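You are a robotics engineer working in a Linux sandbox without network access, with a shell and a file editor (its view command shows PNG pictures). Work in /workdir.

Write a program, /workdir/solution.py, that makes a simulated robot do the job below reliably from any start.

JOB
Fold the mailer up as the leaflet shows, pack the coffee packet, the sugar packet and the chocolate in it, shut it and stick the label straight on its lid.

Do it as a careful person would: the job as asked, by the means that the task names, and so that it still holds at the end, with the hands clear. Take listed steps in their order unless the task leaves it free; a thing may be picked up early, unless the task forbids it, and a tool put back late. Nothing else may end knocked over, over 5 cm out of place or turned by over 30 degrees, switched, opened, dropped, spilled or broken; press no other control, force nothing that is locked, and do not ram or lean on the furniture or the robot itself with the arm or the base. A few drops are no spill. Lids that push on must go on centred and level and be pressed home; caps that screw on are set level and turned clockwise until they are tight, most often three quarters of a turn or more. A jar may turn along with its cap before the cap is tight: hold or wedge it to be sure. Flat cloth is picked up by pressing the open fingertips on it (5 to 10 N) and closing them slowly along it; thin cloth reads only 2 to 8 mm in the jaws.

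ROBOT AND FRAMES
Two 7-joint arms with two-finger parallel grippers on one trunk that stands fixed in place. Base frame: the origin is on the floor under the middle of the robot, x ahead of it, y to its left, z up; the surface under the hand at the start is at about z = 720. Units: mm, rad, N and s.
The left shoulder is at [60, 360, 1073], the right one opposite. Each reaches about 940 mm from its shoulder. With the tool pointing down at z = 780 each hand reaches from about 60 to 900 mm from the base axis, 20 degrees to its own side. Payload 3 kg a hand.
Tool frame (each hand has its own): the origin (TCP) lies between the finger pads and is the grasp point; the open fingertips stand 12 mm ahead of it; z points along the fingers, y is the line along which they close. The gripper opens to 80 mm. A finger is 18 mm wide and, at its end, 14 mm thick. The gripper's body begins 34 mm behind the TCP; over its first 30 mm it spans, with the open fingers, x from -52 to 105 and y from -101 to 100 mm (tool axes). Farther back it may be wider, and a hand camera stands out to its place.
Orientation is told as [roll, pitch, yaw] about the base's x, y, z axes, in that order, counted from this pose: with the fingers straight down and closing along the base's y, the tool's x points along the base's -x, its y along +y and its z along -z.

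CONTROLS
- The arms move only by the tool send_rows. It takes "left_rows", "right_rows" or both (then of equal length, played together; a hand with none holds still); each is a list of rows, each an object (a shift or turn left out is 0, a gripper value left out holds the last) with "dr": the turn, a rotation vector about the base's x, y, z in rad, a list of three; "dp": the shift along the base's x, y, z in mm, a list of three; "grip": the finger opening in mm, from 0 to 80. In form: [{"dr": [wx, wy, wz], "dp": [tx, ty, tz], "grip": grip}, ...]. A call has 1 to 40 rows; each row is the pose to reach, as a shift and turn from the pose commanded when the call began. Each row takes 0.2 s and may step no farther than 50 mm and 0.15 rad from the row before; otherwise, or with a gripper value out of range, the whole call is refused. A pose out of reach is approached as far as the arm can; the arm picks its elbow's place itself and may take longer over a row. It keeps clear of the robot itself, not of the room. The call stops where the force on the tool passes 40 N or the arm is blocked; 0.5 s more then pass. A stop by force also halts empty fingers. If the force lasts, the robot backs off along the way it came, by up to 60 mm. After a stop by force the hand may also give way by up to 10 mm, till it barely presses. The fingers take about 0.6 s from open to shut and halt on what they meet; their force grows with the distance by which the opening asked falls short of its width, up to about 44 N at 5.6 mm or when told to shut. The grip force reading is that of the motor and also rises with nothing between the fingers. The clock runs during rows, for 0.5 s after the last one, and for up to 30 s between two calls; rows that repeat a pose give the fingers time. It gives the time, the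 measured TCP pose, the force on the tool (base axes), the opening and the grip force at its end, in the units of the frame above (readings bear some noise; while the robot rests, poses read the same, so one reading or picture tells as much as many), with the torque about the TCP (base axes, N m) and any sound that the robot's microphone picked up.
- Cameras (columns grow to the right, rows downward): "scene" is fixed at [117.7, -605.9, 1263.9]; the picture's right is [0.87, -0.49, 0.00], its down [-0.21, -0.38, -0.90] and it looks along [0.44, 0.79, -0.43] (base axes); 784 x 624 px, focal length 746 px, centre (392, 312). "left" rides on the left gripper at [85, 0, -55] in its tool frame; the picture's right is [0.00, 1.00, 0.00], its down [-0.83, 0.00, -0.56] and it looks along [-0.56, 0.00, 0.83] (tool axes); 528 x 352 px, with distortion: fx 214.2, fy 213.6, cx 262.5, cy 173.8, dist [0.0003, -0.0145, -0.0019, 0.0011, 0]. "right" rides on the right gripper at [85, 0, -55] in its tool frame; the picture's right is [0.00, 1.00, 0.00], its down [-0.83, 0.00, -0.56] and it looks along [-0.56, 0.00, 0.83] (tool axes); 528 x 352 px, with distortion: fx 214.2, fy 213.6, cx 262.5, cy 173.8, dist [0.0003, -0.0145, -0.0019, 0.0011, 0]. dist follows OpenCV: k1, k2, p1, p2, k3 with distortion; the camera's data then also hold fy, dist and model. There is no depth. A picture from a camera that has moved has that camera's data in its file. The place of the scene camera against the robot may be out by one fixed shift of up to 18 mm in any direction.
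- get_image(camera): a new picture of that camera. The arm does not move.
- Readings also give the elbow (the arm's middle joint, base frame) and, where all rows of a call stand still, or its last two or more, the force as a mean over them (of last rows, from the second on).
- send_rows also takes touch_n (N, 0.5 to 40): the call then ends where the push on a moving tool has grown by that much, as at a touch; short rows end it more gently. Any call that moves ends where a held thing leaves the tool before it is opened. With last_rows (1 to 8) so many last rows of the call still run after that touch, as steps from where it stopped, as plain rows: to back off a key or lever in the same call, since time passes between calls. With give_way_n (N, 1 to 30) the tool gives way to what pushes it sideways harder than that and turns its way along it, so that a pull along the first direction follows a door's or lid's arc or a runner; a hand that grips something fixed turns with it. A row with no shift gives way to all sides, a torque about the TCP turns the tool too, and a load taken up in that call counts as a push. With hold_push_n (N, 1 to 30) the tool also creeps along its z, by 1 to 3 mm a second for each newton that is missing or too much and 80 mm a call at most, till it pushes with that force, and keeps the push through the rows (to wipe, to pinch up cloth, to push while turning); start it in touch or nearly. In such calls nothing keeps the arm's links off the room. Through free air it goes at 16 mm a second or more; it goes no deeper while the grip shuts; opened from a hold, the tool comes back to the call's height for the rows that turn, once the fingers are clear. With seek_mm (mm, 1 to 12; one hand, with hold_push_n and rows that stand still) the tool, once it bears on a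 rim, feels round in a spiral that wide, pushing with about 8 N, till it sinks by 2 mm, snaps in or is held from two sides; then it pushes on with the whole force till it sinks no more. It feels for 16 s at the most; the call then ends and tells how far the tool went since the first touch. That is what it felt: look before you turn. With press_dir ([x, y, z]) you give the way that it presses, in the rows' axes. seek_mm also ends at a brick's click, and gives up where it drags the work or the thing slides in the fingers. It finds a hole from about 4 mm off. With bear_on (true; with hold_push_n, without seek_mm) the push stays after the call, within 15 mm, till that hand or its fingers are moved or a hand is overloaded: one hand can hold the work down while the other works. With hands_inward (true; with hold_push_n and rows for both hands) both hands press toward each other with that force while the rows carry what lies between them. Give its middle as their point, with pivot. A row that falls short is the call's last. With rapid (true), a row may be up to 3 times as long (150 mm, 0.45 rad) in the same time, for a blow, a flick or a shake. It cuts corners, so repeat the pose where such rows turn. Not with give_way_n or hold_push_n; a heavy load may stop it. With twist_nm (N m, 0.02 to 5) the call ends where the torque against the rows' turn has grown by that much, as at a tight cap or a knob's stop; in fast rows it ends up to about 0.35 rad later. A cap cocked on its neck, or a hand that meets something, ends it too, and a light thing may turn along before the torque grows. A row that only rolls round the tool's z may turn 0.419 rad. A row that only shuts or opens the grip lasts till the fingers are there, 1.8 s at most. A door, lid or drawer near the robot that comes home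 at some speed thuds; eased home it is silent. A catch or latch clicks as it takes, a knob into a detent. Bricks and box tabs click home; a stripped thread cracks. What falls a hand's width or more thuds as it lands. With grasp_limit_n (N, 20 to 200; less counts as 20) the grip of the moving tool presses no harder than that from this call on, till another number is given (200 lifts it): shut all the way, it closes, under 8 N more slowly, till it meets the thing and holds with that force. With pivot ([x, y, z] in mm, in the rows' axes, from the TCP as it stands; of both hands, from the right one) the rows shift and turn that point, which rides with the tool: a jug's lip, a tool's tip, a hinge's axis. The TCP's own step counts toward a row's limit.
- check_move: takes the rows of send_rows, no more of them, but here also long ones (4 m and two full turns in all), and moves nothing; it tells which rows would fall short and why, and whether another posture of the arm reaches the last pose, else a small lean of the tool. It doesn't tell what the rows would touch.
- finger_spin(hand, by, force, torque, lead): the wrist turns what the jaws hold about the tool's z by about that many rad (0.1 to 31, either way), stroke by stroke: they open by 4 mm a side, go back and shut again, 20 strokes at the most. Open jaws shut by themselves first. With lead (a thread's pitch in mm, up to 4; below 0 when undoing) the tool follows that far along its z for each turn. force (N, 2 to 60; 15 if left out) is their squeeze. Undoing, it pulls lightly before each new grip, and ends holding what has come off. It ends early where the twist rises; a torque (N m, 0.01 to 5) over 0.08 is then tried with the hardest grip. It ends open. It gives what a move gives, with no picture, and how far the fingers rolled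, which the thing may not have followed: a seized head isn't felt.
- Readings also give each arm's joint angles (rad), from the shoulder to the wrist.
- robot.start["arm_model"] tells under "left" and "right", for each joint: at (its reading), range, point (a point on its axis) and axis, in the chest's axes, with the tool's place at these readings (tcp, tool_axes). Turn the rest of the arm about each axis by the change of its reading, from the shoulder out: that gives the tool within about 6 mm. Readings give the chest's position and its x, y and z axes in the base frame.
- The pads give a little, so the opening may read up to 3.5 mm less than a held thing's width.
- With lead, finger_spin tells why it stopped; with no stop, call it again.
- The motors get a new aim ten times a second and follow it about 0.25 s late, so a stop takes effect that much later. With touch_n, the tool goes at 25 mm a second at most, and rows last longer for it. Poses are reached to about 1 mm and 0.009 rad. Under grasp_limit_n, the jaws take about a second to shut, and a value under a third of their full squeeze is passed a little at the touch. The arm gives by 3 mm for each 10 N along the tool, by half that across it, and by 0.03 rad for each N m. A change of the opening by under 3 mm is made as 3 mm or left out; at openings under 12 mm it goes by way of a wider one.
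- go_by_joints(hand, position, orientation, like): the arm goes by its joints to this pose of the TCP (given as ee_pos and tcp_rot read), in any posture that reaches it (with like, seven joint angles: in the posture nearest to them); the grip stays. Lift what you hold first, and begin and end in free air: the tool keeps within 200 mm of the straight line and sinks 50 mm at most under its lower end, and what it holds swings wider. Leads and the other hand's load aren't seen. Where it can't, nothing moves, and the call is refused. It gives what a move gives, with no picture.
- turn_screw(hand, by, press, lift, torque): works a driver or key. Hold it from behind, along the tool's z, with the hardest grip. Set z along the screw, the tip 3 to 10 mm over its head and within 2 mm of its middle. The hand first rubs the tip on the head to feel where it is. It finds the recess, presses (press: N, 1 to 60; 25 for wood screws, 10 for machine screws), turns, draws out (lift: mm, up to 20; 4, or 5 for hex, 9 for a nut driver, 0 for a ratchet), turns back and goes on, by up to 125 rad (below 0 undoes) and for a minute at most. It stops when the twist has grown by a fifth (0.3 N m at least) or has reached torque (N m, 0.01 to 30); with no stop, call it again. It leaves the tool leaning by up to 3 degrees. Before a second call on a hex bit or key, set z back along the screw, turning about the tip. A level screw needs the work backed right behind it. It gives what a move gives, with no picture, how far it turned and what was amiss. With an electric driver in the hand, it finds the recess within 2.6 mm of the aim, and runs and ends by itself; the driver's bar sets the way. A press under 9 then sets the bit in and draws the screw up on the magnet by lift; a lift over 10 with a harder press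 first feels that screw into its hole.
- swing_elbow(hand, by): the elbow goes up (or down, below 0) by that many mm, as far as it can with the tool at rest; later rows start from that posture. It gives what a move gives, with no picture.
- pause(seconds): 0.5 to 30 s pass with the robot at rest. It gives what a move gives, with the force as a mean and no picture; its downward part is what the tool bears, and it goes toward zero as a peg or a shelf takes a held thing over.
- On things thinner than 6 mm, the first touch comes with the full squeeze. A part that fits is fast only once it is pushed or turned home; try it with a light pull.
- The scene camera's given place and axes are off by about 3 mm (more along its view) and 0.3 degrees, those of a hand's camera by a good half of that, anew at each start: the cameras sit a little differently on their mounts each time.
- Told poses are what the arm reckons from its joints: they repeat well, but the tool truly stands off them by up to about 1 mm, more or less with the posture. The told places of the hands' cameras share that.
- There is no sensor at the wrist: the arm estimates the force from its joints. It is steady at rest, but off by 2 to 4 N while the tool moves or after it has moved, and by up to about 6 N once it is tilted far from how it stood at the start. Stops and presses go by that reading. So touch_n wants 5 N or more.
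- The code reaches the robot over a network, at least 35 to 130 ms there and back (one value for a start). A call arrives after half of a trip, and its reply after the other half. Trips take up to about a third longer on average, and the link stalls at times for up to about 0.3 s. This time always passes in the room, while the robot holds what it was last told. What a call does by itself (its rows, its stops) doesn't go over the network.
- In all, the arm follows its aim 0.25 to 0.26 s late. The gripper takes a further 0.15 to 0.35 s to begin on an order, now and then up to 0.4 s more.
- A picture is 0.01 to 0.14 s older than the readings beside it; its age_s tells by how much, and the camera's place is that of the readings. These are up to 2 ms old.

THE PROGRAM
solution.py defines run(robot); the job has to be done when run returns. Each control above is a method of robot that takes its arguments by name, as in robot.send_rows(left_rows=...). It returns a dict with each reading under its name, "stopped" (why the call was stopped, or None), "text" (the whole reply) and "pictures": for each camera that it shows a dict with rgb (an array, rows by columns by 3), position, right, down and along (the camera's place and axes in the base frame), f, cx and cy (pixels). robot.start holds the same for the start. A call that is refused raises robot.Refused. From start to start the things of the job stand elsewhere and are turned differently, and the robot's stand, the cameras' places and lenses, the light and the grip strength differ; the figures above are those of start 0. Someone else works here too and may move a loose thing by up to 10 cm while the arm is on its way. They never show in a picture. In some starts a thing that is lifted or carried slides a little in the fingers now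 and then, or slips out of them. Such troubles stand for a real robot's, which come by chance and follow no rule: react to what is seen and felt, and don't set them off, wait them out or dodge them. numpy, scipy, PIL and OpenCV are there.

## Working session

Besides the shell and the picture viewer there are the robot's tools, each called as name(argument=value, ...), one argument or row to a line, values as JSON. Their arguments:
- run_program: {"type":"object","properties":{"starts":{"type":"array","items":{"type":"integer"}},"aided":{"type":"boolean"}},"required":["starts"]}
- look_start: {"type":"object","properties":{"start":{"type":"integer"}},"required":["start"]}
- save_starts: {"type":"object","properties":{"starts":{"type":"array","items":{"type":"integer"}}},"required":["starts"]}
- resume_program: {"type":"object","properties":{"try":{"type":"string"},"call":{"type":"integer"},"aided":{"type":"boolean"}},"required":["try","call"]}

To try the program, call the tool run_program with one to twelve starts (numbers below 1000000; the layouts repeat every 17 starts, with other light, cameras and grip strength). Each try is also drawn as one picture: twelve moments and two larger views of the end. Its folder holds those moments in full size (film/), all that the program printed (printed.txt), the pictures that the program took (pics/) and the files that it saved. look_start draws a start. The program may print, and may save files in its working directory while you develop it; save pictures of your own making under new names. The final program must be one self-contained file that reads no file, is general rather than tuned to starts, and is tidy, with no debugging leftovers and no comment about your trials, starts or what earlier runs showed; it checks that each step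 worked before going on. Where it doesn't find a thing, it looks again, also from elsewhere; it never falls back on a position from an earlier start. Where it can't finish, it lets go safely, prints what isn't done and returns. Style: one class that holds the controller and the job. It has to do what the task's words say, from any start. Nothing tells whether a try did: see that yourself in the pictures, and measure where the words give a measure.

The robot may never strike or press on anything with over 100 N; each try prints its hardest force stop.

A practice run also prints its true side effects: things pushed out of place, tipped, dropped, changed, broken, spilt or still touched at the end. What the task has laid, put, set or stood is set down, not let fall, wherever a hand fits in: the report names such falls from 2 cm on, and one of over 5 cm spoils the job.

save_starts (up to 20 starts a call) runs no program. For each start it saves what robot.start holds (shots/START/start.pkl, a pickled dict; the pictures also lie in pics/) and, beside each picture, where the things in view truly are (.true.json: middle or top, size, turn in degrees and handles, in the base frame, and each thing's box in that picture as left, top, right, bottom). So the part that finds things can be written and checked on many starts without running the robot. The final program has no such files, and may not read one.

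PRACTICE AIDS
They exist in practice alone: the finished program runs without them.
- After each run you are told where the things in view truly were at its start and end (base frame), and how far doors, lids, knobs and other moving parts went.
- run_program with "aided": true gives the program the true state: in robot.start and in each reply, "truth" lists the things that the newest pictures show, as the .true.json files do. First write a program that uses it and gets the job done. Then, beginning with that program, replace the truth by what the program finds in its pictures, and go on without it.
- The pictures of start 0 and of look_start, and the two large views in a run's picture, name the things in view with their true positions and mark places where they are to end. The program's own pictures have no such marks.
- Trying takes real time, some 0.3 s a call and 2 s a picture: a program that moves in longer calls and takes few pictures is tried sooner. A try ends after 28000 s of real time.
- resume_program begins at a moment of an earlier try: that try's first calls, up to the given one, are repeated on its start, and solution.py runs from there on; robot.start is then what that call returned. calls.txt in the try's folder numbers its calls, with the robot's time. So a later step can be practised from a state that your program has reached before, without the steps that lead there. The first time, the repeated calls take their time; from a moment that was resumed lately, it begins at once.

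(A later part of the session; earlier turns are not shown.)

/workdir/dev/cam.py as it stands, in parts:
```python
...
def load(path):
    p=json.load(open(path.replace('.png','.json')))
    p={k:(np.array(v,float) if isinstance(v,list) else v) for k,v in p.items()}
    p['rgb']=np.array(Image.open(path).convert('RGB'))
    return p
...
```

```bash
cd /workdir; cat dev/clr.py dev/s1.py dev/s2.py dev/s3.py
```

```text
# clearance model of a hand against the mailer panels (mailer frame)
def _box(x, y, z, st=5):
    g = [np.linspace(a, b, max(2, int((b - a) / st) + 1)) for a, b in (x, y, z)]
    P = np.stack(np.meshgrid(*g, indexing='ij'), -1); m = np.ones(P.shape[:3], bool); m[1:-1, 1:-1, 1:-1] = False
    return P[m]
def _cyl(r, z, st=8):
    a = np.arange(0, 2 * np.pi, st / r); zz = np.arange(z[0], z[1] + 1, st)
    return np.array([(r * np.cos(t), r * np.sin(t), h) for t in a for h in zz])
HANDPARTS = {'body': _box((-32, 32), (-102, 102), (-100, -34)), 'block': _box((-55, -32), (-20, 20), (-82, -46)),
             'cam': np.r_[_box((75, 116), (-17, 17), (-82, -48)), _box((32, 75), (-8, 8), (-80, -60))],
             'link': np.r_[_cyl(44, (-160, -100)), _cyl(56, (-265, -160))]}
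def fingers(w):
    P = _box((-8.8, 8.8), (0, 14), (-34, 12.2), 2.5); P[:, 1] *= 1 + np.clip(-P[:, 2] - 8, 0, 26) / 26 * 0.85
    P[:, 1] += w / 2
    return {'f+': P, 'f-': P * [1, -1, 1]}
def polydist(Q, poly):
    poly = np.array(poly, float); a = poly; b = np.roll(poly, -1, 0); e = b - a
    d = Q[:, None, :2] - a; t = np.clip((d * e).sum(-1) / np.maximum((e * e).sum(-1), 1e-9), 0, 1)
    d2 = ((d - t[..., None] * e) ** 2).sum(-1).min(1)
    y = Q[:, 1:2]; cr = ((a[:, 1] > y) != (b[:, 1] > y)) & (Q[:, :1] < a[:, 0] + e[:, 0] * (y - a[:, 1]) / np.where(e[:, 1] == 0, 1e-9, e[:, 1]))
    d2[cr.sum(1) % 2 == 1] = 0
    return np.sqrt(d2 + Q[:, 2] ** 2) - 1.5
def handpts(p, R, w): return {k: P @ R.T + p for k, P in {**HANDPARTS, **fingers(w)}.items()}
def clear(p, R, w, ang, lim=8, T=None):
    F = frames(ang); out = []
    for k, P in handpts(np.array(p, float), R, w).items():
        if P[:, 2].min() < lim: out.append((k, 'table', round(P[:, 2].min(), 1)))
        if T is not None: P = (P - T[1]) @ T[0]
        for n, (Q, t) in F.items():
            L = (P - t) @ Q; L = L[np.abs(L[:, 2]) < lim + 1.5]
            if len(L):
                m = polydist(L, PANELS[n][3]).min()
                if m < lim: out.append((k, n, round(m, 1)))
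    return ' '.join('%s/%s:%g' % o for o in out)
def handgap(a, b):
    from scipy.spatial import cKDTree
    A = np.concatenate(list(handpts(*a).values())); B = np.concatenate(list(handpts(*b).values()))
    return cKDTree(A).query(B)[0].min()
def draw(ang, hands=(), views=((-60, 25), (-90, 0), (0, 0), (-90, 89)), T=None, c=(0, 30, 90), sc=0.75, size=400):
    ims = []
    for az, el in views:
        az, el = np.radians([az, el]); v = np.array([np.cos(az) * np.cos(el), np.sin(az) * np.cos(el), np.sin(el)])
        r = np.array([-np.sin(az), np.cos(az), 0]); u = np.cross(v, r)
        P = []; C = []
        for i, (n, (Q, t)) in enumerate(frames(ang).items()):
            poly = np.array(PANELS[n][3], float); lo, hi = poly.min(0), poly.max(0)
            G = np.stack(np.meshgrid(np.arange(lo[0], hi[0] + 1, 1.), np.arange(lo[1], hi[1] + 1, 1.), [0.]), -1).reshape(-1, 3)
            m = np.zeros((int(hi[1] - lo[1]) + 3, int(hi[0] - lo[0]) + 3), np.uint8); pl = np.round(poly - lo).astype(np.int32)
            cv2.fillPoly(m, [pl], 1); cv2.polylines(m, [pl], True, 2, 2)
            k = m[np.round(G[:, 1] - lo[1]).astype(int), np.round(G[:, 0] - lo[0]).astype(int)]; G = G[k > 0] @ Q.T + t; k = k[k > 0]
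            if T is not None: G = G @ T[0].T + T[1]
            base = np.array([(120, 170, 210), (110, 200, 140), (220, 170, 120)][1 if 'ear' in n else 2 if n[:3] in ('out', 'top', 'inn') else 0]) * (0.65 + 0.35 * abs(Q[:, 2] @ unit([.3, -.5, .8])))
            P.append(G); C.append(np.where(k[:, None] == 2, base * 0.4, base))
        for j, h in enumerate(hands):
            for k, G in handpts(np.array(h[0], float), h[1], h[2]).items():
                G = np.concatenate([G + o for o in np.eye(3) * 1.0]); P.append(G); C.append(np.tile((40, 40, 200) if k[0] == 'f' else (0, 0, 0) if k == 'cam' else [(130, 130, 130), (170, 120, 170)][j], (len(G), 1)))
        P = np.concatenate(P) - c; C = np.concatenate(C); o = np.argsort(P @ v)
        im = np.full((size, size, 3), 255, np.uint8); x = (size / 2 + sc * P[o] @ r).astype(int); y = (size / 2 - sc * P[o] @ u).astype(int)
        ok = (x >= 0) & (x < size) & (y >= 0) & (y < size); im[y[ok], x[ok]] = C[o][ok]
        if el == 0: cv2.line(im, (0, int(size / 2 + sc * c[2])), (size, int(size / 2 + sc * c[2])), (0, 0, 0))
        ims.append(im)
    return np.hstack(ims)
def under(d,th,p,X,Y,w,lid):
    a={'back':th,'lid':lid,'wingL':w}
    c=spot(a,'wingL' if X<-97 else 'lid',[X,Y,-1.5]); Q=frames(a)['lid'][0]; P=np.radians(p)
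    R=Q@axes([np.cos(P),0,-np.sin(P)],[0,0,1])
    return d.W(c-R@[9,0,12]),d.M@R,0
def wingpose(d,th):
    K=[20,35,50,65,80,140]
    return under(d,th,np.interp(th,K,[20,10,-2,-22,-32,-35]),np.interp(th,K,[-126,-123,-121,-112,-107,-107]),np.interp(th,K,[236,236,236,236,225,195]),np.interp(th,K,[18,14,12,8,8,8]),np.interp(th,K,[9,12,10,7,5,8]))
def step1(d):
    locate(d,('scene',))
    d.go('left',[480,d.c[1]+200,950],axes([0,0,-1],[0,1,0])); d.go('right',[400,d.c[1]-200,950],axes([0,0,-1],[0,-1,0]))
    edge=table_edge(d.pic('right'),np.arange(-270,-200,5.)+d.c[1]); print('edge',edge)
    drag(d,(edge+141.5-50,d.c[1]),-90)
    Ye=edge-d.c[0]
    d.mgo('left',[-260,200,200],d.WR([0.8,0,-.6],[0,-1,0]))
    p,R,_=wingpose(d,20); d.go('left',p+d.M@[-70,0,90],R,0)
    RH=d.WR([0,0,-1],[0,-1,0])
    d.mgo('right',[0,-138,130],RH,g=80); d.mgo('right',[0,-138,26]); d.mgo('right',[0,-138,15-0.5*(129+Ye)],step=3)
    see(d,tag='seesaw',keep=True)
    d.go('left',p+d.M@[-60,0,10]); d.go('left',p,step=15)
    d.mgo('right',[0,-138,30],step=3); d.mgo('right',[0,-138,90]); see(d,tag='let go',keep=True)
    press(d,'right',[0,0],d.WR([0,np.sin(.3),-np.cos(.3)],[0,-1,0]),80); see(d,tag='held')
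def arc(d,a,b): d.send({'left':[wingpose(d,t) for t in np.linspace(a,b,int(abs(b-a)/5)+1)]})
def step2(d):
    a=20
    for b in (100,):
        arc(d,a,b); a=b; see(d,tag=b,keep=True)
    wait(d,10); arc(d,100,45); see(d,tag='rest')
    free(d,'right'); press(d,'right',[238,10],d.WR([0,0,-1],[1,0,0]),80); see(d,tag='held')
    arc(d,45,137); see(d,tag=137,keep=True)
    free(d,'right',120); see(d,tag='alone')
    P=lambda t: touchpose({'back':t},'back',(20,69+55),leanR(0,18,90),60)
    check(d,P(125),'press',12); goto(d,'right',P(125),(130,30,90)); goto(d,'right',P(125),(0,15,60)); goto(d,'right',P(125))
    for t in (147,152,154):
        goto(d,'right',P(t),step=2); see(d,tag=t,keep=True); print(force(d,'right'))
        if d.ang['back']>=146.5: break
    d.loaded.add('right'); hold(d,15); see(d,tag='held',keep=True); goto(d,'right',P(125),step=4); d.loaded.discard('right'); goto(d,'right',P(125),(0,15,60)); goto(d,'right',P(125),(190,0,70)); see(d,tag='alone')
    press(d,'right',[238,10],d.WR([0,0,-1],[1,0,0]),80)
    arc(d,137,72)
    p,R=d.cmd['left']; d.go('left',p+d.M@[-120,15,60]); see(d,tag='rest')
XH=75; HH=54
def holder(tilt=0,wall=90,up=0,g=0):
    Q=rot(EX,-tilt); o=np.array([0,69,1.5])
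    return o+Q@(spot({'front':wall},'front',[XH,-69-HH,0])-o)+[0,0,up],Q@rot(EX,90-wall)@leanR(10,0,0),g
def bear(d,h,n=15):
    f0=force(d,h)[2]; d.loaded.add(h)
    for k in range(5):
        f=force(d,h)[2]-f0
        if f>n-3: break
        d.go(h,d.cmd[h][0]-[0,0,min(5,(n-f)/3.0)],step=2)
    print('bear',h,force(d,h),d.loc(h),k)
def step3(d):
    # tip the blank back by its lid
    b=d.ang['back']+d.ang['lid']*0.7
    free(d,'right'); RH=d.WR([0,0,-1],[0,-1,0])
    def tip(t,r=250):
        t=np.radians(t); return d.W([-20,69+r*np.cos(t)-10.5*np.sin(t),1.5+r*np.sin(t)+12+2*np.cos(t)]),RH,0
    d.mgo('right',[330,-60,300],d.WR([0,0,-1],[1,0,0]),g=80)
    d.mgo('left',[-260,-40,290],RH,g=0); d.go('left',tip(b+15)[0])
    d.send({'left':[tip(t) for t in np.linspace(b+15,18,22)]})
    d.mgo('left',[-150,250,300]); d.mgo('left',[-300,0,300],d.WR([0,0,-1],[-1,0,0]))
def flatframe(d):
    Q,t=d.full; B=Q@[0,69,1.5]+t; d.setframe(B-d.M@[0,69,0],d.yaw); return -Rot.from_matrix(Q).as_euler('xyz',degrees=True)[0]
def step4(d):
    see(d,tag='tipped'); dz=(d.full[0]@[0,69,1.5]+d.full[1])[2]-721.5; tau=flatframe(d); h='right'
    om=max(tau,72); P=holder(tau,0,g=70,up=dz); P=(P[0],holder(tau,om-tau)[1],70)
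    goto(d,h,P,(0,0,70)); d.repose(h,120); goto(d,h,P,step=15); goto(d,h,(*P[:2],0)); see(d,tag='pinched',keep=True)
    play(d,h,[holder(t,np.interp(t,[0,tau],[90,om])-t,up=np.interp(t,[0,20,tau],[5,2,dz])) for t in np.linspace(tau,0,18)]); see(d,tag='down',keep=True)
    d.setframe([440,d.c[1]],-90); goto(d,h,holder(up=5),step=15); goto(d,h,holder(up=-8),step=2,touch_n=6); bear(d,h); see(d,tag='set')
def swap(d,h):
    goto(d,h,holder(g=50),(110,0,110)); d.repose(h,120); goto(d,h,holder(g=50),(10,0,60)); goto(d,h,holder(g=50),step=15); goto(d,h,holder())
    o=OTHER[h]; d.loaded.add(h); d.go(o,d.cmd[o][0],g=50); d.loaded.discard(o); goto(d,o,holder(g=50),(10,0,60)); goto(d,o,holder(g=50),(150,0,130)); bear(d,h); see(d,tag='swapped')
def mkR(az,lean,roll):
    az,lean,roll=np.radians([az,lean,roll])
    return Rot.from_rotvec(np.array([-np.sin(az),np.cos(az),0])*lean).as_matrix()@Rot.from_euler('z',roll).as_matrix()@axes([0,0,-1],[1,0,0])
def leanR(lx,ly,roll):
    # wrist displaced toward +X by lx and toward +Y by ly degrees; camera toward azimuth roll
    return Rot.from_rotvec(np.radians([-ly,lx,0])).as_matrix()@Rot.from_euler('z',np.radians(roll)).as_matrix()@axes([0,0,-1],[1,0,0])
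def mirror_pose(P,sx=1,sy=1):
    S=np.diag([sx,sy,1.]); R=S@P[1]
    if sx*sy<0: R=R*[1,-1,1]
    return S@P[0],R,P[2]
def touchpose(ang,panel,xy,R,w=0,side=0,face=-1,inside=False):
    """TCP with the fingertip (side: which finger, 0 both) on a panel's outer (face -1) or inner face"""
    ys={0:(-w/2-14,w/2+14),1:(w/2,w/2+14),-1:(-w/2-14,-w/2)}[side]
    tips=np.array([(x,y,12.2) for x in(-9,9) for y in ys])
    Q,t=frames(ang)[panel]; c=Q@[*xy,1.5*face]+t
    kk=-face*tips@R.T@Q[:,2]; wt=np.exp((kk-kk.max())/2)
    return c-R@(wt@tips/wt.sum()),R,w
def knots(K,F,f): return np.array([np.interp(f,F,k) for k in np.array(K,float).T])
def earpose(f,wall,K,which='back'):
    K=np.array(K,float); lx,ly,ro,h,r,w=knots(K[:,1:],K[:,0],f); e=which[0]+'earR'; s=1 if which=='back' else -1
    return touchpose({which:wall,e:f},e,(105+r,s*(69+h)),leanR(lx,ly,ro),w,-1 if w>0 else 0,inside=w>0)
KB1=[[-24,35,11,18,46,52,80],[40,33,-8,-28,45,52,66],[100,20,-6,-67,40,52,50]]
KB2=[[35,31,-27,-56,38,52,0],[90,10,-22,-62,47,52,0],[142,8,-8,-90,46,52,0]]
KF=[[-14,5,0,-85,43,50,0],[70,3,0,-95,46,50,0],[145,10,0,-100,48,50,0]]
SIDE={'right':1,'left':-1}; OTHER={'right':'left','left':'right'}; SN={'right':'R','left':'L'}
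def mir(h,P): return mirror_pose(P,SIDE[h])
def play(d,h,P,**kw): return d.send({h:[(d.W(p),d.M@R,g) for p,R,g in [mir(h,q) for q in P]]},**kw)
def goto(d,h,P,off=(0,0,0),**kw):
    P=mir(h,(P[0]+np.array(off),P[1],P[2])); return d.go(h,d.W(P[0]),d.M@P[1],P[2],**kw)
def check(d,P,tag='',lim=6,ang=None,h='right'): 
    c=clear(*mir(h,P),{**d.ang,**(ang or {})},lim)
    if c: print('CLR',tag,c)
    if any(float(x.split(':')[1])<0 for x in c.split() if x[0]!='f'): raise Abort
def hold(d,s):
    for k in range(int(np.ceil(s/8))): wait(d,min(8,s-8*k))
def sweep(d,h,P,a,b,st=9): play(d,h,[P(f) for f in np.linspace(a,b,int(abs(b-a)/st)+2)])
KB=[[-22,35,-8,-10,49,52,0],[30,27,-9,-40,48,52,0],[90,20,-14,-85,50,52,0],[142,21,-18,-113,48,52,0]]
def ears(d,h):
    wingback(d,h); w=d.ang['back']
    P=lambda f: earpose(f,np.interp(f,[-22,40,90,125],[w,88,82,70]),KB); back=-60*P(-24)[1][:,2]
    check(d,P(-24),'ear0',h=h)
    goto(d,h,P(-24),back+[40,0,60]); d.repose(h,100); goto(d,h,P(-24),back); goto(d,h,P(-24),step=15)
    sweep(d,h,P,-24,50); see(d,tag='50',keep=True); sweep(d,h,P,50,100); see(d,tag='100',keep=True); sweep(d,h,P,100,145); see(d,tag='145',keep=True)
    hold(d,10); sweep(d,h,P,145,68); goto(d,h,P(68),(40,-20,80))
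    P=lambda f: earpose(f,90,KF,'front')
    goto(d,h,P(-14),(0,0,80)); goto(d,h,P(-14),step=15); sweep(d,h,P,-14,145); see(d,tag='front',keep=True); hold(d,10); sweep(d,h,P,145,70); goto(d,h,P(70),(30,0,90)); see(d,tag='ears')
def wingpinch(w,f,g,lid=0):
    Q,t=frames({'back':w,'wingR':f,'lid':lid})['wingR']; a=np.radians(28)
    return Q@[140,230,0]+t,Q@axes([-np.sin(a),-np.cos(a),0],[1,0,0]),g
def wingback(d,h):
    w=d.ang['back']; P=wingpinch(w,0,80)
    check(d,P,'wing0',h=h); goto(d,h,P,-60*P[1][:,2]+[40,0,20]); d.repose(h,100); goto(d,h,P,-60*P[1][:,2]); goto(d,h,P,step=20); goto(d,h,wingpinch(w,0,5))
    play(d,h,[wingpinch(t,0,5) for t in np.linspace(w,86,6)]); see(d,tag='wing',keep=True)
    P=lambda f: wingpinch(86,f,5); sweep(d,h,P,0,-100); see(d,tag='wing',keep=True); print(force(d,h)); hold(d,8); sweep(d,h,P,-100,-56)
    P=wingpinch(86,-56,40); goto(d,h,P); goto(d,h,P,-60*P[1][:,2]); goto(d,h,P,-60*P[1][:,2]+[80,-60,0]); see(d,tag='wing')
```

```bash
cd /workdir; cat dev/s4.py dev/s5.py dev/s6.py dev/s7.py dev/e1.py
```

```text
def pitchR(P): P=np.radians(P); return axes([-np.cos(P),0,-np.sin(P)],[0,-1,0])
def tipat(xz,P,g,y,Y):
    """pose with the fingertip point at tool y (toward outside positive) on xz"""
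    R=pitchR(P); u=np.array([np.sin(np.radians(P)),0,-np.cos(np.radians(P))])
    return np.array([xz[0],Y,xz[1]])-12.2*R[:,2]-y*u,R,g
def flapat(f,Y=-30):
    r=np.interp(f,[20,50,90],[134,128,122]); k=np.interp(f,[20,50],[15,1.5]); p=np.interp(f,[20,40],[58,50]); f=np.radians(f)
    return tipat((108.3+r*np.cos(f)+k*np.sin(f),1.5+r*np.sin(f)-k*np.cos(f)),p,0,-14,Y)
def flapup(d,h,Y=-30,tilt=30):
    o=OTHER[h]; dz=d.loc(o)[2]-HH-1.5; pre=d.cmd[o]
    play(d,o,[holder(r,up=dz) for r in np.linspace(0,tilt,8)]); see(d,tag='tilted',keep=True)
    Q,t=d.full; tip=d.M.T@(Q@[262*SIDE[h],-36,0]+t-d.c)
    P=tipat((abs(tip[0])-14,tip[2]-24),58,0,-14,Y)
    goto(d,h,P,(60,0,120)); goto(d,h,P,(40,0,5)); goto(d,h,P,step=15)
    play(d,o,[holder(r,up=dz+1) for r in np.linspace(tilt,0,8)]); bear(d,o); see(d,tag='under')
def tuckpose(t,lid=0,s=1):
    q=spot({'back':t,'lid':lid},'tuck',[50,342,0]); return q+[0,9*s,-4],axes([0,0,-1],[0,-1,0]),0
def restore(d,h):
    P=tuckpose
    goto(d,h,P(58),(220,-120,60)); goto(d,h,P(58),(200,0,50)); goto(d,h,P(58))
    play(d,h,[P(f) for f in list(np.linspace(58,84,7))+[86,88,88,88]+[84,78,72]]); goto(d,h,P(72),(0,0,50)); goto(d,h,P(72),(220,-80,50)); see(d,tag='restored')
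def lidback(d,h):
    P=lambda l: tuckpose(88,l,-1)
    goto(d,h,P(12),(200,-20,40)); goto(d,h,P(12),(0,-10,40)); goto(d,h,P(12)); sweep(d,h,P,12,-32,5); see(d,tag='lid',keep=True); hold(d,4); sweep(d,h,P,-32,0,5); goto(d,h,P(0),(0,0,40)); goto(d,h,P(0),(220,-40,40)); see(d,tag='lidback')
def rollover(d,h,Y=-25):
    o=OTHER[h]
    def at(psi,g):
        s=np.radians(psi); return tipat((105-42*np.sin(s)+4*np.cos(s),76+42*np.cos(s)+3*np.sin(s)),50,g,-g/2,Y)
    goto(d,h,tipat((118,115),50,0,0,Y))
    play(d,h,[at(f,np.interp(f,[10,55],[0,54])) for f in np.linspace(0,60,13)])
    for S in ([(110.5,62,P,54) for P in np.linspace(52,90,8)],[(110.5,z,90,g) for z,g in zip(np.linspace(62,36,8),np.linspace(54,42,8))]):
        play(d,h,[tipat((x,z),P,g,g/2,Y) for x,z,P,g in S])
    st(d,'roll',h); d.loaded.add(h)
    for k in range(3):
        play(d,h,[tipat((110,36),P,28,14,Y) for P in (92,94,96)])
        P=tipat((109.5,36),96,18,9,Y); play(d,h,[(*P[:2],0)]*5); st(d,'shut',h)
        for p in (90,84,80):
            g=max(10,d.last[h+'_gripper_width']-2); P=tipat((109.5,36),p,g,g/2,Y); play(d,h,[(*P[:2],0)]*2)
            if d.last[h+'_gripper_width']<12: break
        st(d,p,h)
        if d.last[h+'_gripper_width']<12: break
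        play(d,h,[(*P[:2],28)]*3)
    for z in (36,33,30,28,26,24):
        P=tipat((109.3,z),90,10,5,Y); play(d,h,[(*P[:2],None)]*2,grasp_limit_n=20)
        if 'click' in d.last['text'] or force(d,h)[2]>27: break
    st(d,z,h)
    P=tipat((109.3,35),90,10,5,Y); play(d,h,[(*P[:2],None)]*2); st(d,'relief',h)
    play(d,h,[(*P[:2],50)]*4,grasp_limit_n=200); st(d,'open',h); d.loaded.discard(h); P=(*P[:2],50); goto(d,h,P,(0,0,70)); goto(d,h,P,(100,0,110)); see(d,tag='wall')
def st(d,tag,h='right'):
    T=d.truth((h,'scene'),False); n='mailer '+h+' '
    print(tag,'w',d.last[h+'_gripper_width'],[T[n+k]['now'] if n+k in T else None for k in ('outer wall','wall top','inner wall')],force(d,h),force(d,OTHER[h])[::2],d.loc(h)[::2])
def wallR(d):
    h='right'; flapup(d,h); sweep(d,h,flapat,24,98,6); hold(d,3); sweep(d,h,flapat,98,35,6); goto(d,h,flapat(35),(70,0,30)); goto(d,h,flapat(35),(70,0,150))
    restore(d,h)
    goto(d,h,flapat(35),(70,0,150)); d.repose(h,120); goto(d,h,flapat(35),(60,0,20)); goto(d,h,flapat(35)); sweep(d,h,flapat,35,88,6); see(d,tag='up',keep=True); rollover(d,h)
def wallL(d):
    h='left'; flapup(d,h); sweep(d,h,flapat,24,88,6); see(d,tag='up',keep=True); rollover(d,h)
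PACK=[('chocolate',(100,45,17),-58,15),('sugar packet',(90,48,18),58,-15),('coffee packet',(110,52,20),0,0)]
def pack(d):
    h='left'
    for name,(L,Wd,H),X,lean in PACK:
        d.go(h,[500,330,960],axes([0,0,-1],[-1,0,0]),80)
        t=d.truth(('left','scene'),False)[name]; c=np.array(t['centre'],float); a=np.radians(t['yaw']); x=np.array([np.cos(a),np.sin(a),0])
        if x@[-1,0.3,0]<0: x=-x
        R=axes([0,0,-1],x); depth=9; p=np.array([c[0],c[1],728+H-depth+12.2])+8*x
        d.go(h,p+[0,0,70],R,Wd+10); f0=force(d,h); d.go(h,p+[0,0,22]); d.go(h,p,step=5,touch_n=8); d.send({h:[(p,R,0)]*3},grasp_limit_n=20)
        print(name,'w',d.last[h+'_gripper_width'],d.last[h+'_gripper_force'])
        d.go(h,p+[0,0,110]); print('  f',force(d,h)-f0)
        R=leanR(lean,0,-90); low=12.2+H-depth; s=np.sin(np.radians(abs(lean))); k=np.cos(np.radians(lean))
        z=45 if lean==0 else 3+low*k+Wd/2*s+5
        P=np.array([X+low*np.sin(np.radians(lean)),-4,z])
        print(' ',P,clear(P,R,Wd+6,d.ang,5))
        d.mgo(h,[-310,-20,140],d.M@R); d.mgo(h,[P[0],-12,125]); d.mgo(h,P+[0,0,65]); d.mgo(h,P,step=5,touch_n=8); d.rep(h)
        d.go(h,d.cmd[h][0],g=Wd+5); wait(d,0.6); d.mgo(h,[P[0],-12,125])
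        t=d.truth(('left',),False).get(name); print('  in',t and (d.M.T@(np.array(t['centre'])-d.c),t['yaw']-d.yaw,t['tilt'])); d.mgo(h,[-310,-20,170])
    see(d,tag='packed')
KW=[[-66,14,14,20,88,50],[-20,18,12,0,85,52],[40,20,-6,-40,85,52],[90,12,-16,-85,85,52],[155,0,-24,-90,85,52]]
def wingpush(f,lid=0):
    K=np.array(KW,float); lx,ly,ro,s,r=knots(K[:,1:],K[:,0],f)
    return touchpose({'back':89,'lid':lid,'wingR':f},'wingR',(96.7+r,142+s),leanR(lx,ly,ro))
def wing(d,h,peak=148,t=10):
    P=wingpush
    goto(d,h,P(-64),(110,-60,110)); d.repose(h,100); goto(d,h,P(-64),(20,10,70)); goto(d,h,P(-64),step=15)
    sweep(d,h,P,-64,30); see(d,tag='30',keep=True); sweep(d,h,P,30,100); see(d,tag='100',keep=True); sweep(d,h,P,100,peak); see(d,tag='peak',keep=True)
    hold(d,t); sweep(d,h,P,peak,65); goto(d,h,P(65),(60,-30,70)); see(d,tag='wing')
def sidehold(g=0): return np.array([104.7,-42,60.]),leanR(0,-18,-90),g
def grab(d,h):
    goto(d,h,sidehold(50),(110,-20,130)); d.repose(h,120); goto(d,h,sidehold(50),(0,-15,50)); goto(d,h,sidehold(50),step=15); goto(d,h,sidehold(),grasp_limit_n=20); d.loaded.add(h)
def letgo(d,h):
    d.go(h,d.cmd[h][0],g=50); d.loaded.discard(h); goto(d,h,sidehold(50),(0,-15,50)); goto(d,h,sidehold(50),(150,-10,130))
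def tuckpinch(f,lid,g,X=56,r=44,up=1):
    Q,t=frames({'back':90,'lid':lid,'tuck':f})['tuck']
    return Q@[X,276.6+r,0]+t+[0,0,up],Q@axes([0,-1,0],[1,0,0]),g
def tuckfold(d,h="right",peak=114):
    l0=d.ang['lid']+d.ang['back']-90; P=tuckpinch(0,l0,50,up=0)
    goto(d,h,P,(160,-60,60)); d.repose(h,120); goto(d,h,P,(0,0,60)); goto(d,h,P,step=15); goto(d,h,tuckpinch(0,l0,0,up=0))
    F=lambda f: tuckpinch(f,np.interp(f,[0,100],[l0,-10]),0)
    sweep(d,h,F,0,60,7); see(d,tag='60',keep=True); sweep(d,h,F,60,peak,7); see(d,tag='peak',keep=True); d.rep(h); hold(d,8)
    sweep(d,h,lambda f: tuckpinch(f,np.interp(f,[70,peak],[0,-10]),0),peak,70,7); P=tuckpinch(70,0,40); goto(d,h,P); goto(d,h,P,-55*P[1][:,2]); see(d,tag='tuck')
def corner(lid,f,r,beta,extra=0,X=0):
    """jaws astride the tuck's crease; front fingertip on the tuck at r, rear one on the lid"""
    f,b=np.radians([f,beta]); c=r*np.array([np.sin(f),np.cos(f)])+1.5*np.array([-np.cos(f),np.sin(f)])
    z=np.array([-np.sin(b),-np.cos(b)]); y=np.array([-np.cos(b),np.sin(b)]); g=(c[0]+1.5)/np.cos(b)+extra
    p=c+y*g/2-12.2*z; Q,t=frames({'back':90,'lid':lid})['lid']
    return Q@[X,276.6+p[1],p[0]]+t,Q@axes([0,z[1],z[0]],[1,0,0]),g
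def lidpress(lid,lean,g,s=104,X=0):
    Q,t=frames({'back':90,'lid':lid})['lid']; R=leanR(0,-lean,0)
    return Q@[X,142+s,-1.5]+t-R@[0,np.sign(R[1,1])*g/2,12.2],R,g
def close(d,h='right'):
    l0=d.ang['lid']+d.ang['back']-90; f0=d.ang['tuck']
    P=corner(l0,f0-8,48,-25,20); goto(d,h,P,-50*P[1][:,2]); goto(d,h,P,step=15)
    play(d,h,[corner(l0,*knots([[f0-8,48,-25,20],[95,42,-25,8],[112,38,-28,0]],[0,.6,1],t)) for t in np.linspace(0,1,10)]); see(d,tag='corner',keep=True)
    F=lambda l: corner(l,112,38,np.interp(l,[0,68],[-28,-45]))
    a=l0
    for b in (20,35,50,68): sweep(d,h,F,a,b,4); a=b; see(d,tag=b,keep=True); print('   ',force(d,h))
    play(d,h,[lidpress(*knots([[68,23,46],[70,10,80],[88,0,80]],[0,.4,1],t)) for t in np.linspace(0,1,10)]); see(d,tag='88',keep=True); print('   ',force(d,h))
    goto(d,h,lidpress(92,0,80),step=1,touch_n=10); see(d,tag='home',keep=True); print('   ',force(d,h)); hold(d,8)
    goto(d,h,lidpress(90,0,80),(0,0,120),step=10); see(d,tag='free'); hold(d,16); see(d,tag='later')
def labelR(f,P):
    P=np.radians(P); return axes(f*np.cos(P)-EZ*np.sin(P),np.cross(f,EZ))
def main(d):
    T=see(d); h='right'; f=d.M[:,1]
    def snap(tag):
        T=d.truth(('scene',h,'left'),False); t=T.get('label'); print(tag,d.loc(h),d.last[h+'_gripper_width'],force(d,h),t and (d.M.T@(np.array(t['centre'])-d.c),round(t['yaw']-d.yaw,1),t['tilt'],t['foot_top_z']))
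    d.camgo('left',d.W([-230,20,190]),d.M@[1,0,-.55],d.M@[0,1,0])
    R=labelR(f,38); X=19; Ye=57
    def at(a,r=97,up=0): a=np.radians(a); return d.W([X,Ye-r*np.cos(a),76+r*np.sin(a)+up])-12.2*R[:,2]
    d.go(h,at(52,up=50),R); d.go(h,at(52,up=8),step=10); snap('above'); d.go(h,at(52,up=-2),step=3); snap('touch')
    for a,r in ((40,96),(28,95),(16,95),(8,94.5)): d.go(h,at(a,r),step=4); snap(a)
    p=d.cmd[h][0]; u=np.cross(R[:,0],f)*0+R[:,1]*np.sign(R[2,1])
    d.go(h,p+u*7,g=14); wait(d,1); snap('open')
    for k in (8,16,30): d.go(h,p+u*7-f*k,step=2); snap(k)
    d.go(h,p-f*50+[0,0,80]); snap('off')
```

```bash
cd /workdir; cat dev/cam.py dev/lib.py dev/mk.sh dev/mont.py dev/opt.py; cat /tmp/lay.py; ls runs | tail -30; ls shots/7 shots/7/pics; python3 -c "
import json;d=json.load(open('shots/7/pics/'+sorted(__import__('os').listdir('shots/7/pics'))[-1]));print(json.dumps(d)[:3500])"
```

```text
import numpy as np, cv2, json, pickle
from PIL import Image
def load(path):
    p=json.load(open(path.replace('.png','.json')))
    p={k:(np.array(v,float) if isinstance(v,list) else v) for k,v in p.items()}
    p['rgb']=np.array(Image.open(path).convert('RGB'))
    return p
def proj(p,P):
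    P=np.atleast_2d(P)-p['position']
    x=P@p['right'];y=P@p['down'];z=P@p['along']
    x=x/z;y=y/z
    if 'dist' in p:
        k1,k2,p1,p2,k3=p['dist'];r2=x*x+y*y
        g=1+k1*r2+k2*r2*r2+k3*r2**3
        x,y=x*g+2*p1*x*y+p2*(r2+2*x*x),y*g+p1*(r2+2*y*y)+2*p2*x*y
    return np.c_[p['f']*x+p['cx'],p.get('fy',p['f'])*y+p['cy']]
def ray(p,uv):
    uv=np.atleast_2d(np.array(uv,float))
    K=np.array([[p['f'],0,p['cx']],[0,p.get('fy',p['f']),p['cy']],[0,0,1]])
    n=cv2.undistortPoints(uv.reshape(-1,1,2),K,np.array(p.get('dist',np.zeros(5)),float)).reshape(-1,2)
    return n[:,:1]*p['right']+n[:,1:]*p['down']+p['along']
def onz(p,uv,z):
    d=ray(p,uv);t=(z-p['position'][2])/d[:,2]
    return p['position']+d*t[:,None]
def ortho(p,c,ex,ey,ur,vr,res):
    u=np.arange(ur[0],ur[1],res);v=np.arange(vr[1],vr[0],-res)
    U,V=np.meshgrid(u,v)
    P=np.array(c)+U.reshape(-1,1)*np.array(ex)+V.reshape(-1,1)*np.array(ey)
    q=proj(p,P).astype(np.float32).reshape(len(v),len(u),2)
    bad=((P-p['position'])@p['along']<0.5*np.linalg.norm(P-p['position'],axis=1)).reshape(len(v),len(u))
    q[bad]=-1
    return cv2.remap(p['rgb'],q[...,0],q[...,1],cv2.INTER_CUBIC)
def truth(s):
    T={}
    for c in ('scene','left','right'):
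        for t in json.load(open(f'/workdir/shots/{s}/pics/000_{c}.true.json'))['things']: T[t['name']]=t
    return T
def start(s): return pickle.load(open(f'/workdir/shots/{s}/start.pkl','rb'))
import glob
for _f in ['/workdir/dev/%s.py'%n for n in ('base','geo','clr')]+sorted(glob.glob('/workdir/dev/s[0-9].py')): exec(open(_f).read())
class _D:
    M=np.eye(3); c=np.zeros(3)
    def W(s,p): return np.array(p,float)
    def WR(s,z,x): return axes(z,x)
D=_D()
#!/bin/bash
cd /workdir; cat dev/base.py dev/geo.py dev/clr.py dev/s[0-9].py dev/e1.py > solution.py
cat >> solution.py <<'F'
def run(robot):
    d = Dev(robot)
    try: main(d)
    except Abort: see(d,tag='aborted',keep=True)
F
python -c "import ast;ast.parse(open('solution.py').read())"
import sys
from PIL import Image
def mont(files,out,cols,scale=1.0):
    ims=[Image.open(f).convert('RGB') for f in files]
    w,h=int(max(i.width for i in ims)*scale),int(max(i.height for i in ims)*scale)
    rows=(len(ims)+cols-1)//cols
    M=Image.new('RGB',(w*cols,h*rows))
    for k,i in enumerate(ims):
        M.paste(i.resize((int(i.width*scale),int(i.height*scale)),Image.LANCZOS),((k%cols)*w,(k//cols)*h))
    M.save(out)
if __name__=='__main__':
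    mont(sys.argv[4:],sys.argv[1],int(sys.argv[2]),float(sys.argv[3]))
import sys
exec(open('/workdir/dev/opt1.py').read().split("if __name__")[0])
def handcloud(p,R,w): 
    P=np.concatenate(list(handpts(np.array(p,float),R,w).values())); return P[::3]
def cem(cost,m,sg,it=22,n=24,seed=0):
    rng=np.random.default_rng(seed); m=np.array(m,float); sg=np.array(sg,float); best=(cost(m),m)
    for i in range(it):
        X=m+sg*rng.normal(size=(n,len(m)));c=np.array([cost(x) for x in X]);o=np.argsort(c)[:n//4]
        if c[o[0]]<best[0]:best=(c[o[0]],X[o[0]])
        sg=0.7*sg+0.3*np.sqrt(((X[o]-m)**2).mean(0));m=X[o].mean(0)
    return best[1]
def gap(P,O,fing=True):
    p,R,w=P; B=np.r_[BOX,boxes(w)] if fing else BOX
    L=(O-p)@R; L=L[(np.abs(L[:,0]-30)<125)&(np.abs(L[:,1])<140)&(L[:,2]<50)]
    return min(sdf(L,B)-1.5,35) if len(L) else 35
def floor(P):
    p,R,w=P; W=corners(np.r_[BOX,boxes(w)])@R.T+p
    return min(W[:,2].min()-3,np.maximum(265+W[:,1],W[:,2]-80).min())
exec(open('/workdir/dev/lib.py').read())
import importlib.util,sys
sys.path.insert(0,'/workdir/dev'); import cam
ims=[]; L={}
for s in range(17):
    T=cam.truth(s); im=np.full((300,380,3),255,np.uint8); sc=0.29
    px=lambda P:np.round(np.c_[190-np.array(P)[:,1]*sc,320-np.array(P)[:,0]*sc]).astype(np.int32)
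    def rect(t,col,key='centre'):
        c=np.array(t[key][:2]); a,b=np.array(t['size'][:2])/2; Q=rot(EZ,t['yaw'])[:2,:2]
        P=np.array([(a,b),(-a,b),(-a,-b),(a,-b)])@Q.T+c; cv2.polylines(im,[px(P)],True,col,1); return P
    m=T['mailer']; Q=rot(EZ,m['yaw'])[:2,:2]
    for n,(par,_,_,poly) in PANELS.items(): cv2.polylines(im,[px(np.array(poly)@Q.T+m['centre'][:2])],True,(60,120,170),1)
    o={}
    for n,col in (('order board',(0,0,0)),('coffee packet',(0,0,255)),('sugar packet',(0,200,230)),('chocolate',(0,160,0)),('label',(255,0,0)),('label feeder',(0,0,0))):
        if n in T: o[n]=rect(T[n],col)
    if 'label feeder' not in o:
        t=T['label']; c=np.array(t['centre'][:2]); o['label feeder']=rect({'centre':c+rot(EZ,t['yaw'])[:2,:2]@[0,26],'size':[120,118],'yaw':t['yaw']},(120,120,120))
    for n in T:
        if not n.startswith('mailer') and n not in o: print(s,n,T[n])
    p=cam.load('/workdir/shots/%d/pics/000_right.png'%s)
    for x in (300,400,500,600): cv2.line(im,tuple(px([(x,30)])[0]),tuple(px([(x,-30)])[0]),(200,200,200))
    cv2.putText(im,str(s),(3,15),0,0.5,(0,0,0)); cv2.rectangle(im,(0,0),(379,299),(180,180,180)); ims.append(im); L[s]=(m,o)
    if 'label feeder' in T and s<4: print(T['label feeder'],T['label'])
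pickle.dump(L,open('/tmp/lay.pkl','wb'))
ims+= [ims[0]*0+255]*3
cv2.imwrite('/workdir/view/lay.png',np.vstack([np.hstack(ims[i:i+4]) for i in range(0,20,4)]))
045_start7
046_start7
047_start7
048_start7
049_start7
050_start7
051_start7
052_start7
053_start7
054_start7
055_start7
056_start7
057_start7
058_start7
059_start7
060_start7
061_start7
062_start7
063_start7
064_start7
065_start7
066_start7
067_start7
068_start7
069_start7
070_start7
071_start7
072_start7
073_start7
074_start7
shots/7:
pics
start.pkl

shots/7/pics:
000_left.json
000_left.png
000_left.true.json
000_right.json
000_right.png
000_right.true.json
000_scene.json
000_scene.png
000_scene.true.json
{"time_s": 0.0, "things": [{"name": "mailer", "centre": [485.0, -36.0, 721.0], "size": [216.0, 138.0, 3.0], "yaw": -91.0, "tilt": 0, "foot_top_z": [720.0, 723.0], "box": [240, 345, 390, 446]}, {"name": "coffee packet", "centre": [521.0, 327.0, 738.0], "size": [110.0, 52.0, 20.0], "yaw": -94.0, "tilt": 0, "foot_top_z": [728.0, 748.0], "box": [235, 261, 279, 298]}, {"name": "mailer inside", "top": [489.0, -36.0, 723.0], "size": [172.0, 111.0], "yaw": -91.0}, {"name": "sugar packet", "centre": [608.0, 315.0, 737.0], "size": [90.0, 48.0, 18.0], "yaw": -99.0, "tilt": 0, "foot_top_z": [728.0, 746.0], "box": [288, 259, 324, 289]}, {"name": "chocolate", "centre": [695.0, 304.0, 736.0], "size": [100.0, 45.0, 17.0], "yaw": -95.0, "tilt": 0, "foot_top_z": [728.0, 745.0], "box": [333, 253, 373, 284]}, {"name": "label", "centre": [667.0, -465.0, 795.0], "size": [76.0, 114.0, 0.0], "yaw": -89.0, "tilt": 0, "foot_top_z": [794.0, 796.0], "box": [571, 455, 719, 539]}, {"name": "order board", "centre": [615.0, 315.0, 735.0], "size": [150.0, 270.0, 30.0], "yaw": -97.0, "tilt": 0, "foot_top_z": [720.0, 750.0], "box": [229, 244, 393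, 308]}, {"name": "mailer right outer wall", "centre": [482.0, -181.0, 721.0], "moves": "turns", "axis": [-1.0, 0.02, 0.0], "pivot": [483.0, -144.0, 721.0], "now": 0.0, "shut_open": [90.0, 0.0], "box": [286, 418, 416, 482]}, {"name": "mailer left inner wall", "centre": [490.0, 188.0, 721.0], "handles": [[491.0, 216.0, 721.0]], "moves": "turns", "axis": [1.0, -0.02, 0.0], "pivot": [490.0, 152.0, 721.0], "now": 0.0, "shut_open": [90.0, 0.0], "box": [220, 306, 311, 340]}, {"name": "mailer right wall top", "centre": [481.0, -221.0, 721.0], "moves": "turns", "axis": [-1.0, 0.02, 0.0], "pivot": [481.0, -217.0, 721.0], "now": 0.0, "shut_open": [90.0, 0.0], "box": [308, 450, 415, 483]}, {"name": "mailer right back ear", "centre": [587.0, -175.0, 721.0], "handles": [[582.0, -200.0, 721.0]], "moves": "turns", "axis": [-1.0, 0.02, 0.0], "pivot": [589.0, -143.0, 721.0], "now": 0.0, "shut_open": [90.0, 0.0], "box": [391, 404, 451, 444]}, {"name": "mailer left wall top", "centre": [490.0, 149.0, 721.0], "moves": "turns", "axis": [1.0, -0.02, 0.0], "pivot": [490.0, 145.0, 721.0], "now": 0.0, "shut_open": [90.0, 0.0], "box": [229, 324, 312, 341]}, {"name": "mailer right inner wall", "centre": [480.0, -260.0, 721.0], "handles": [[480.0, -288.0, 721.0]], "moves": "turns", "axis": [-1.0, 0.02, 0.0], "pivot": [481.0, -224.0, 721.0], "now": 0.0, "shut_open": [90.0, 0.0], "box": [310, 453, 442, 523]}, {"name": "mailer right front ear", "centre": [378.0, -170.0, 721.0], "handles": [[382.0, -196.0, 721.0]], "moves": "turns", "axis": [-1.0, 0.02, 0.0], "pivot": [377.0, -139.0, 721.0], "now": -0.0, "shut_open": [90.0, 0.0], "box": [227, 444, 298, 489]}, {"name": "mailer back wall", "centre": [591.0, -38.0, 721.0], "moves": "turns", "axis": [-0.02, -1.0, 0.0], "pivot": [554.0, -38.0, 721.0], "now":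 -0.0, "shut_open": [90.0, 0.0], "box": [331, 336, 439, 417]}, {"name": "mailer left outer wall", "centre": [489.0, 109.0, 721.0], "moves": "turns", "axis": [1.0, -0.02, 0.0], "pivot": [488.0, 72.0, 721.0], "now": 0.0, "shut_open": [90.0, 0.0], "box": [227, 325, 330, 364]}]}
```

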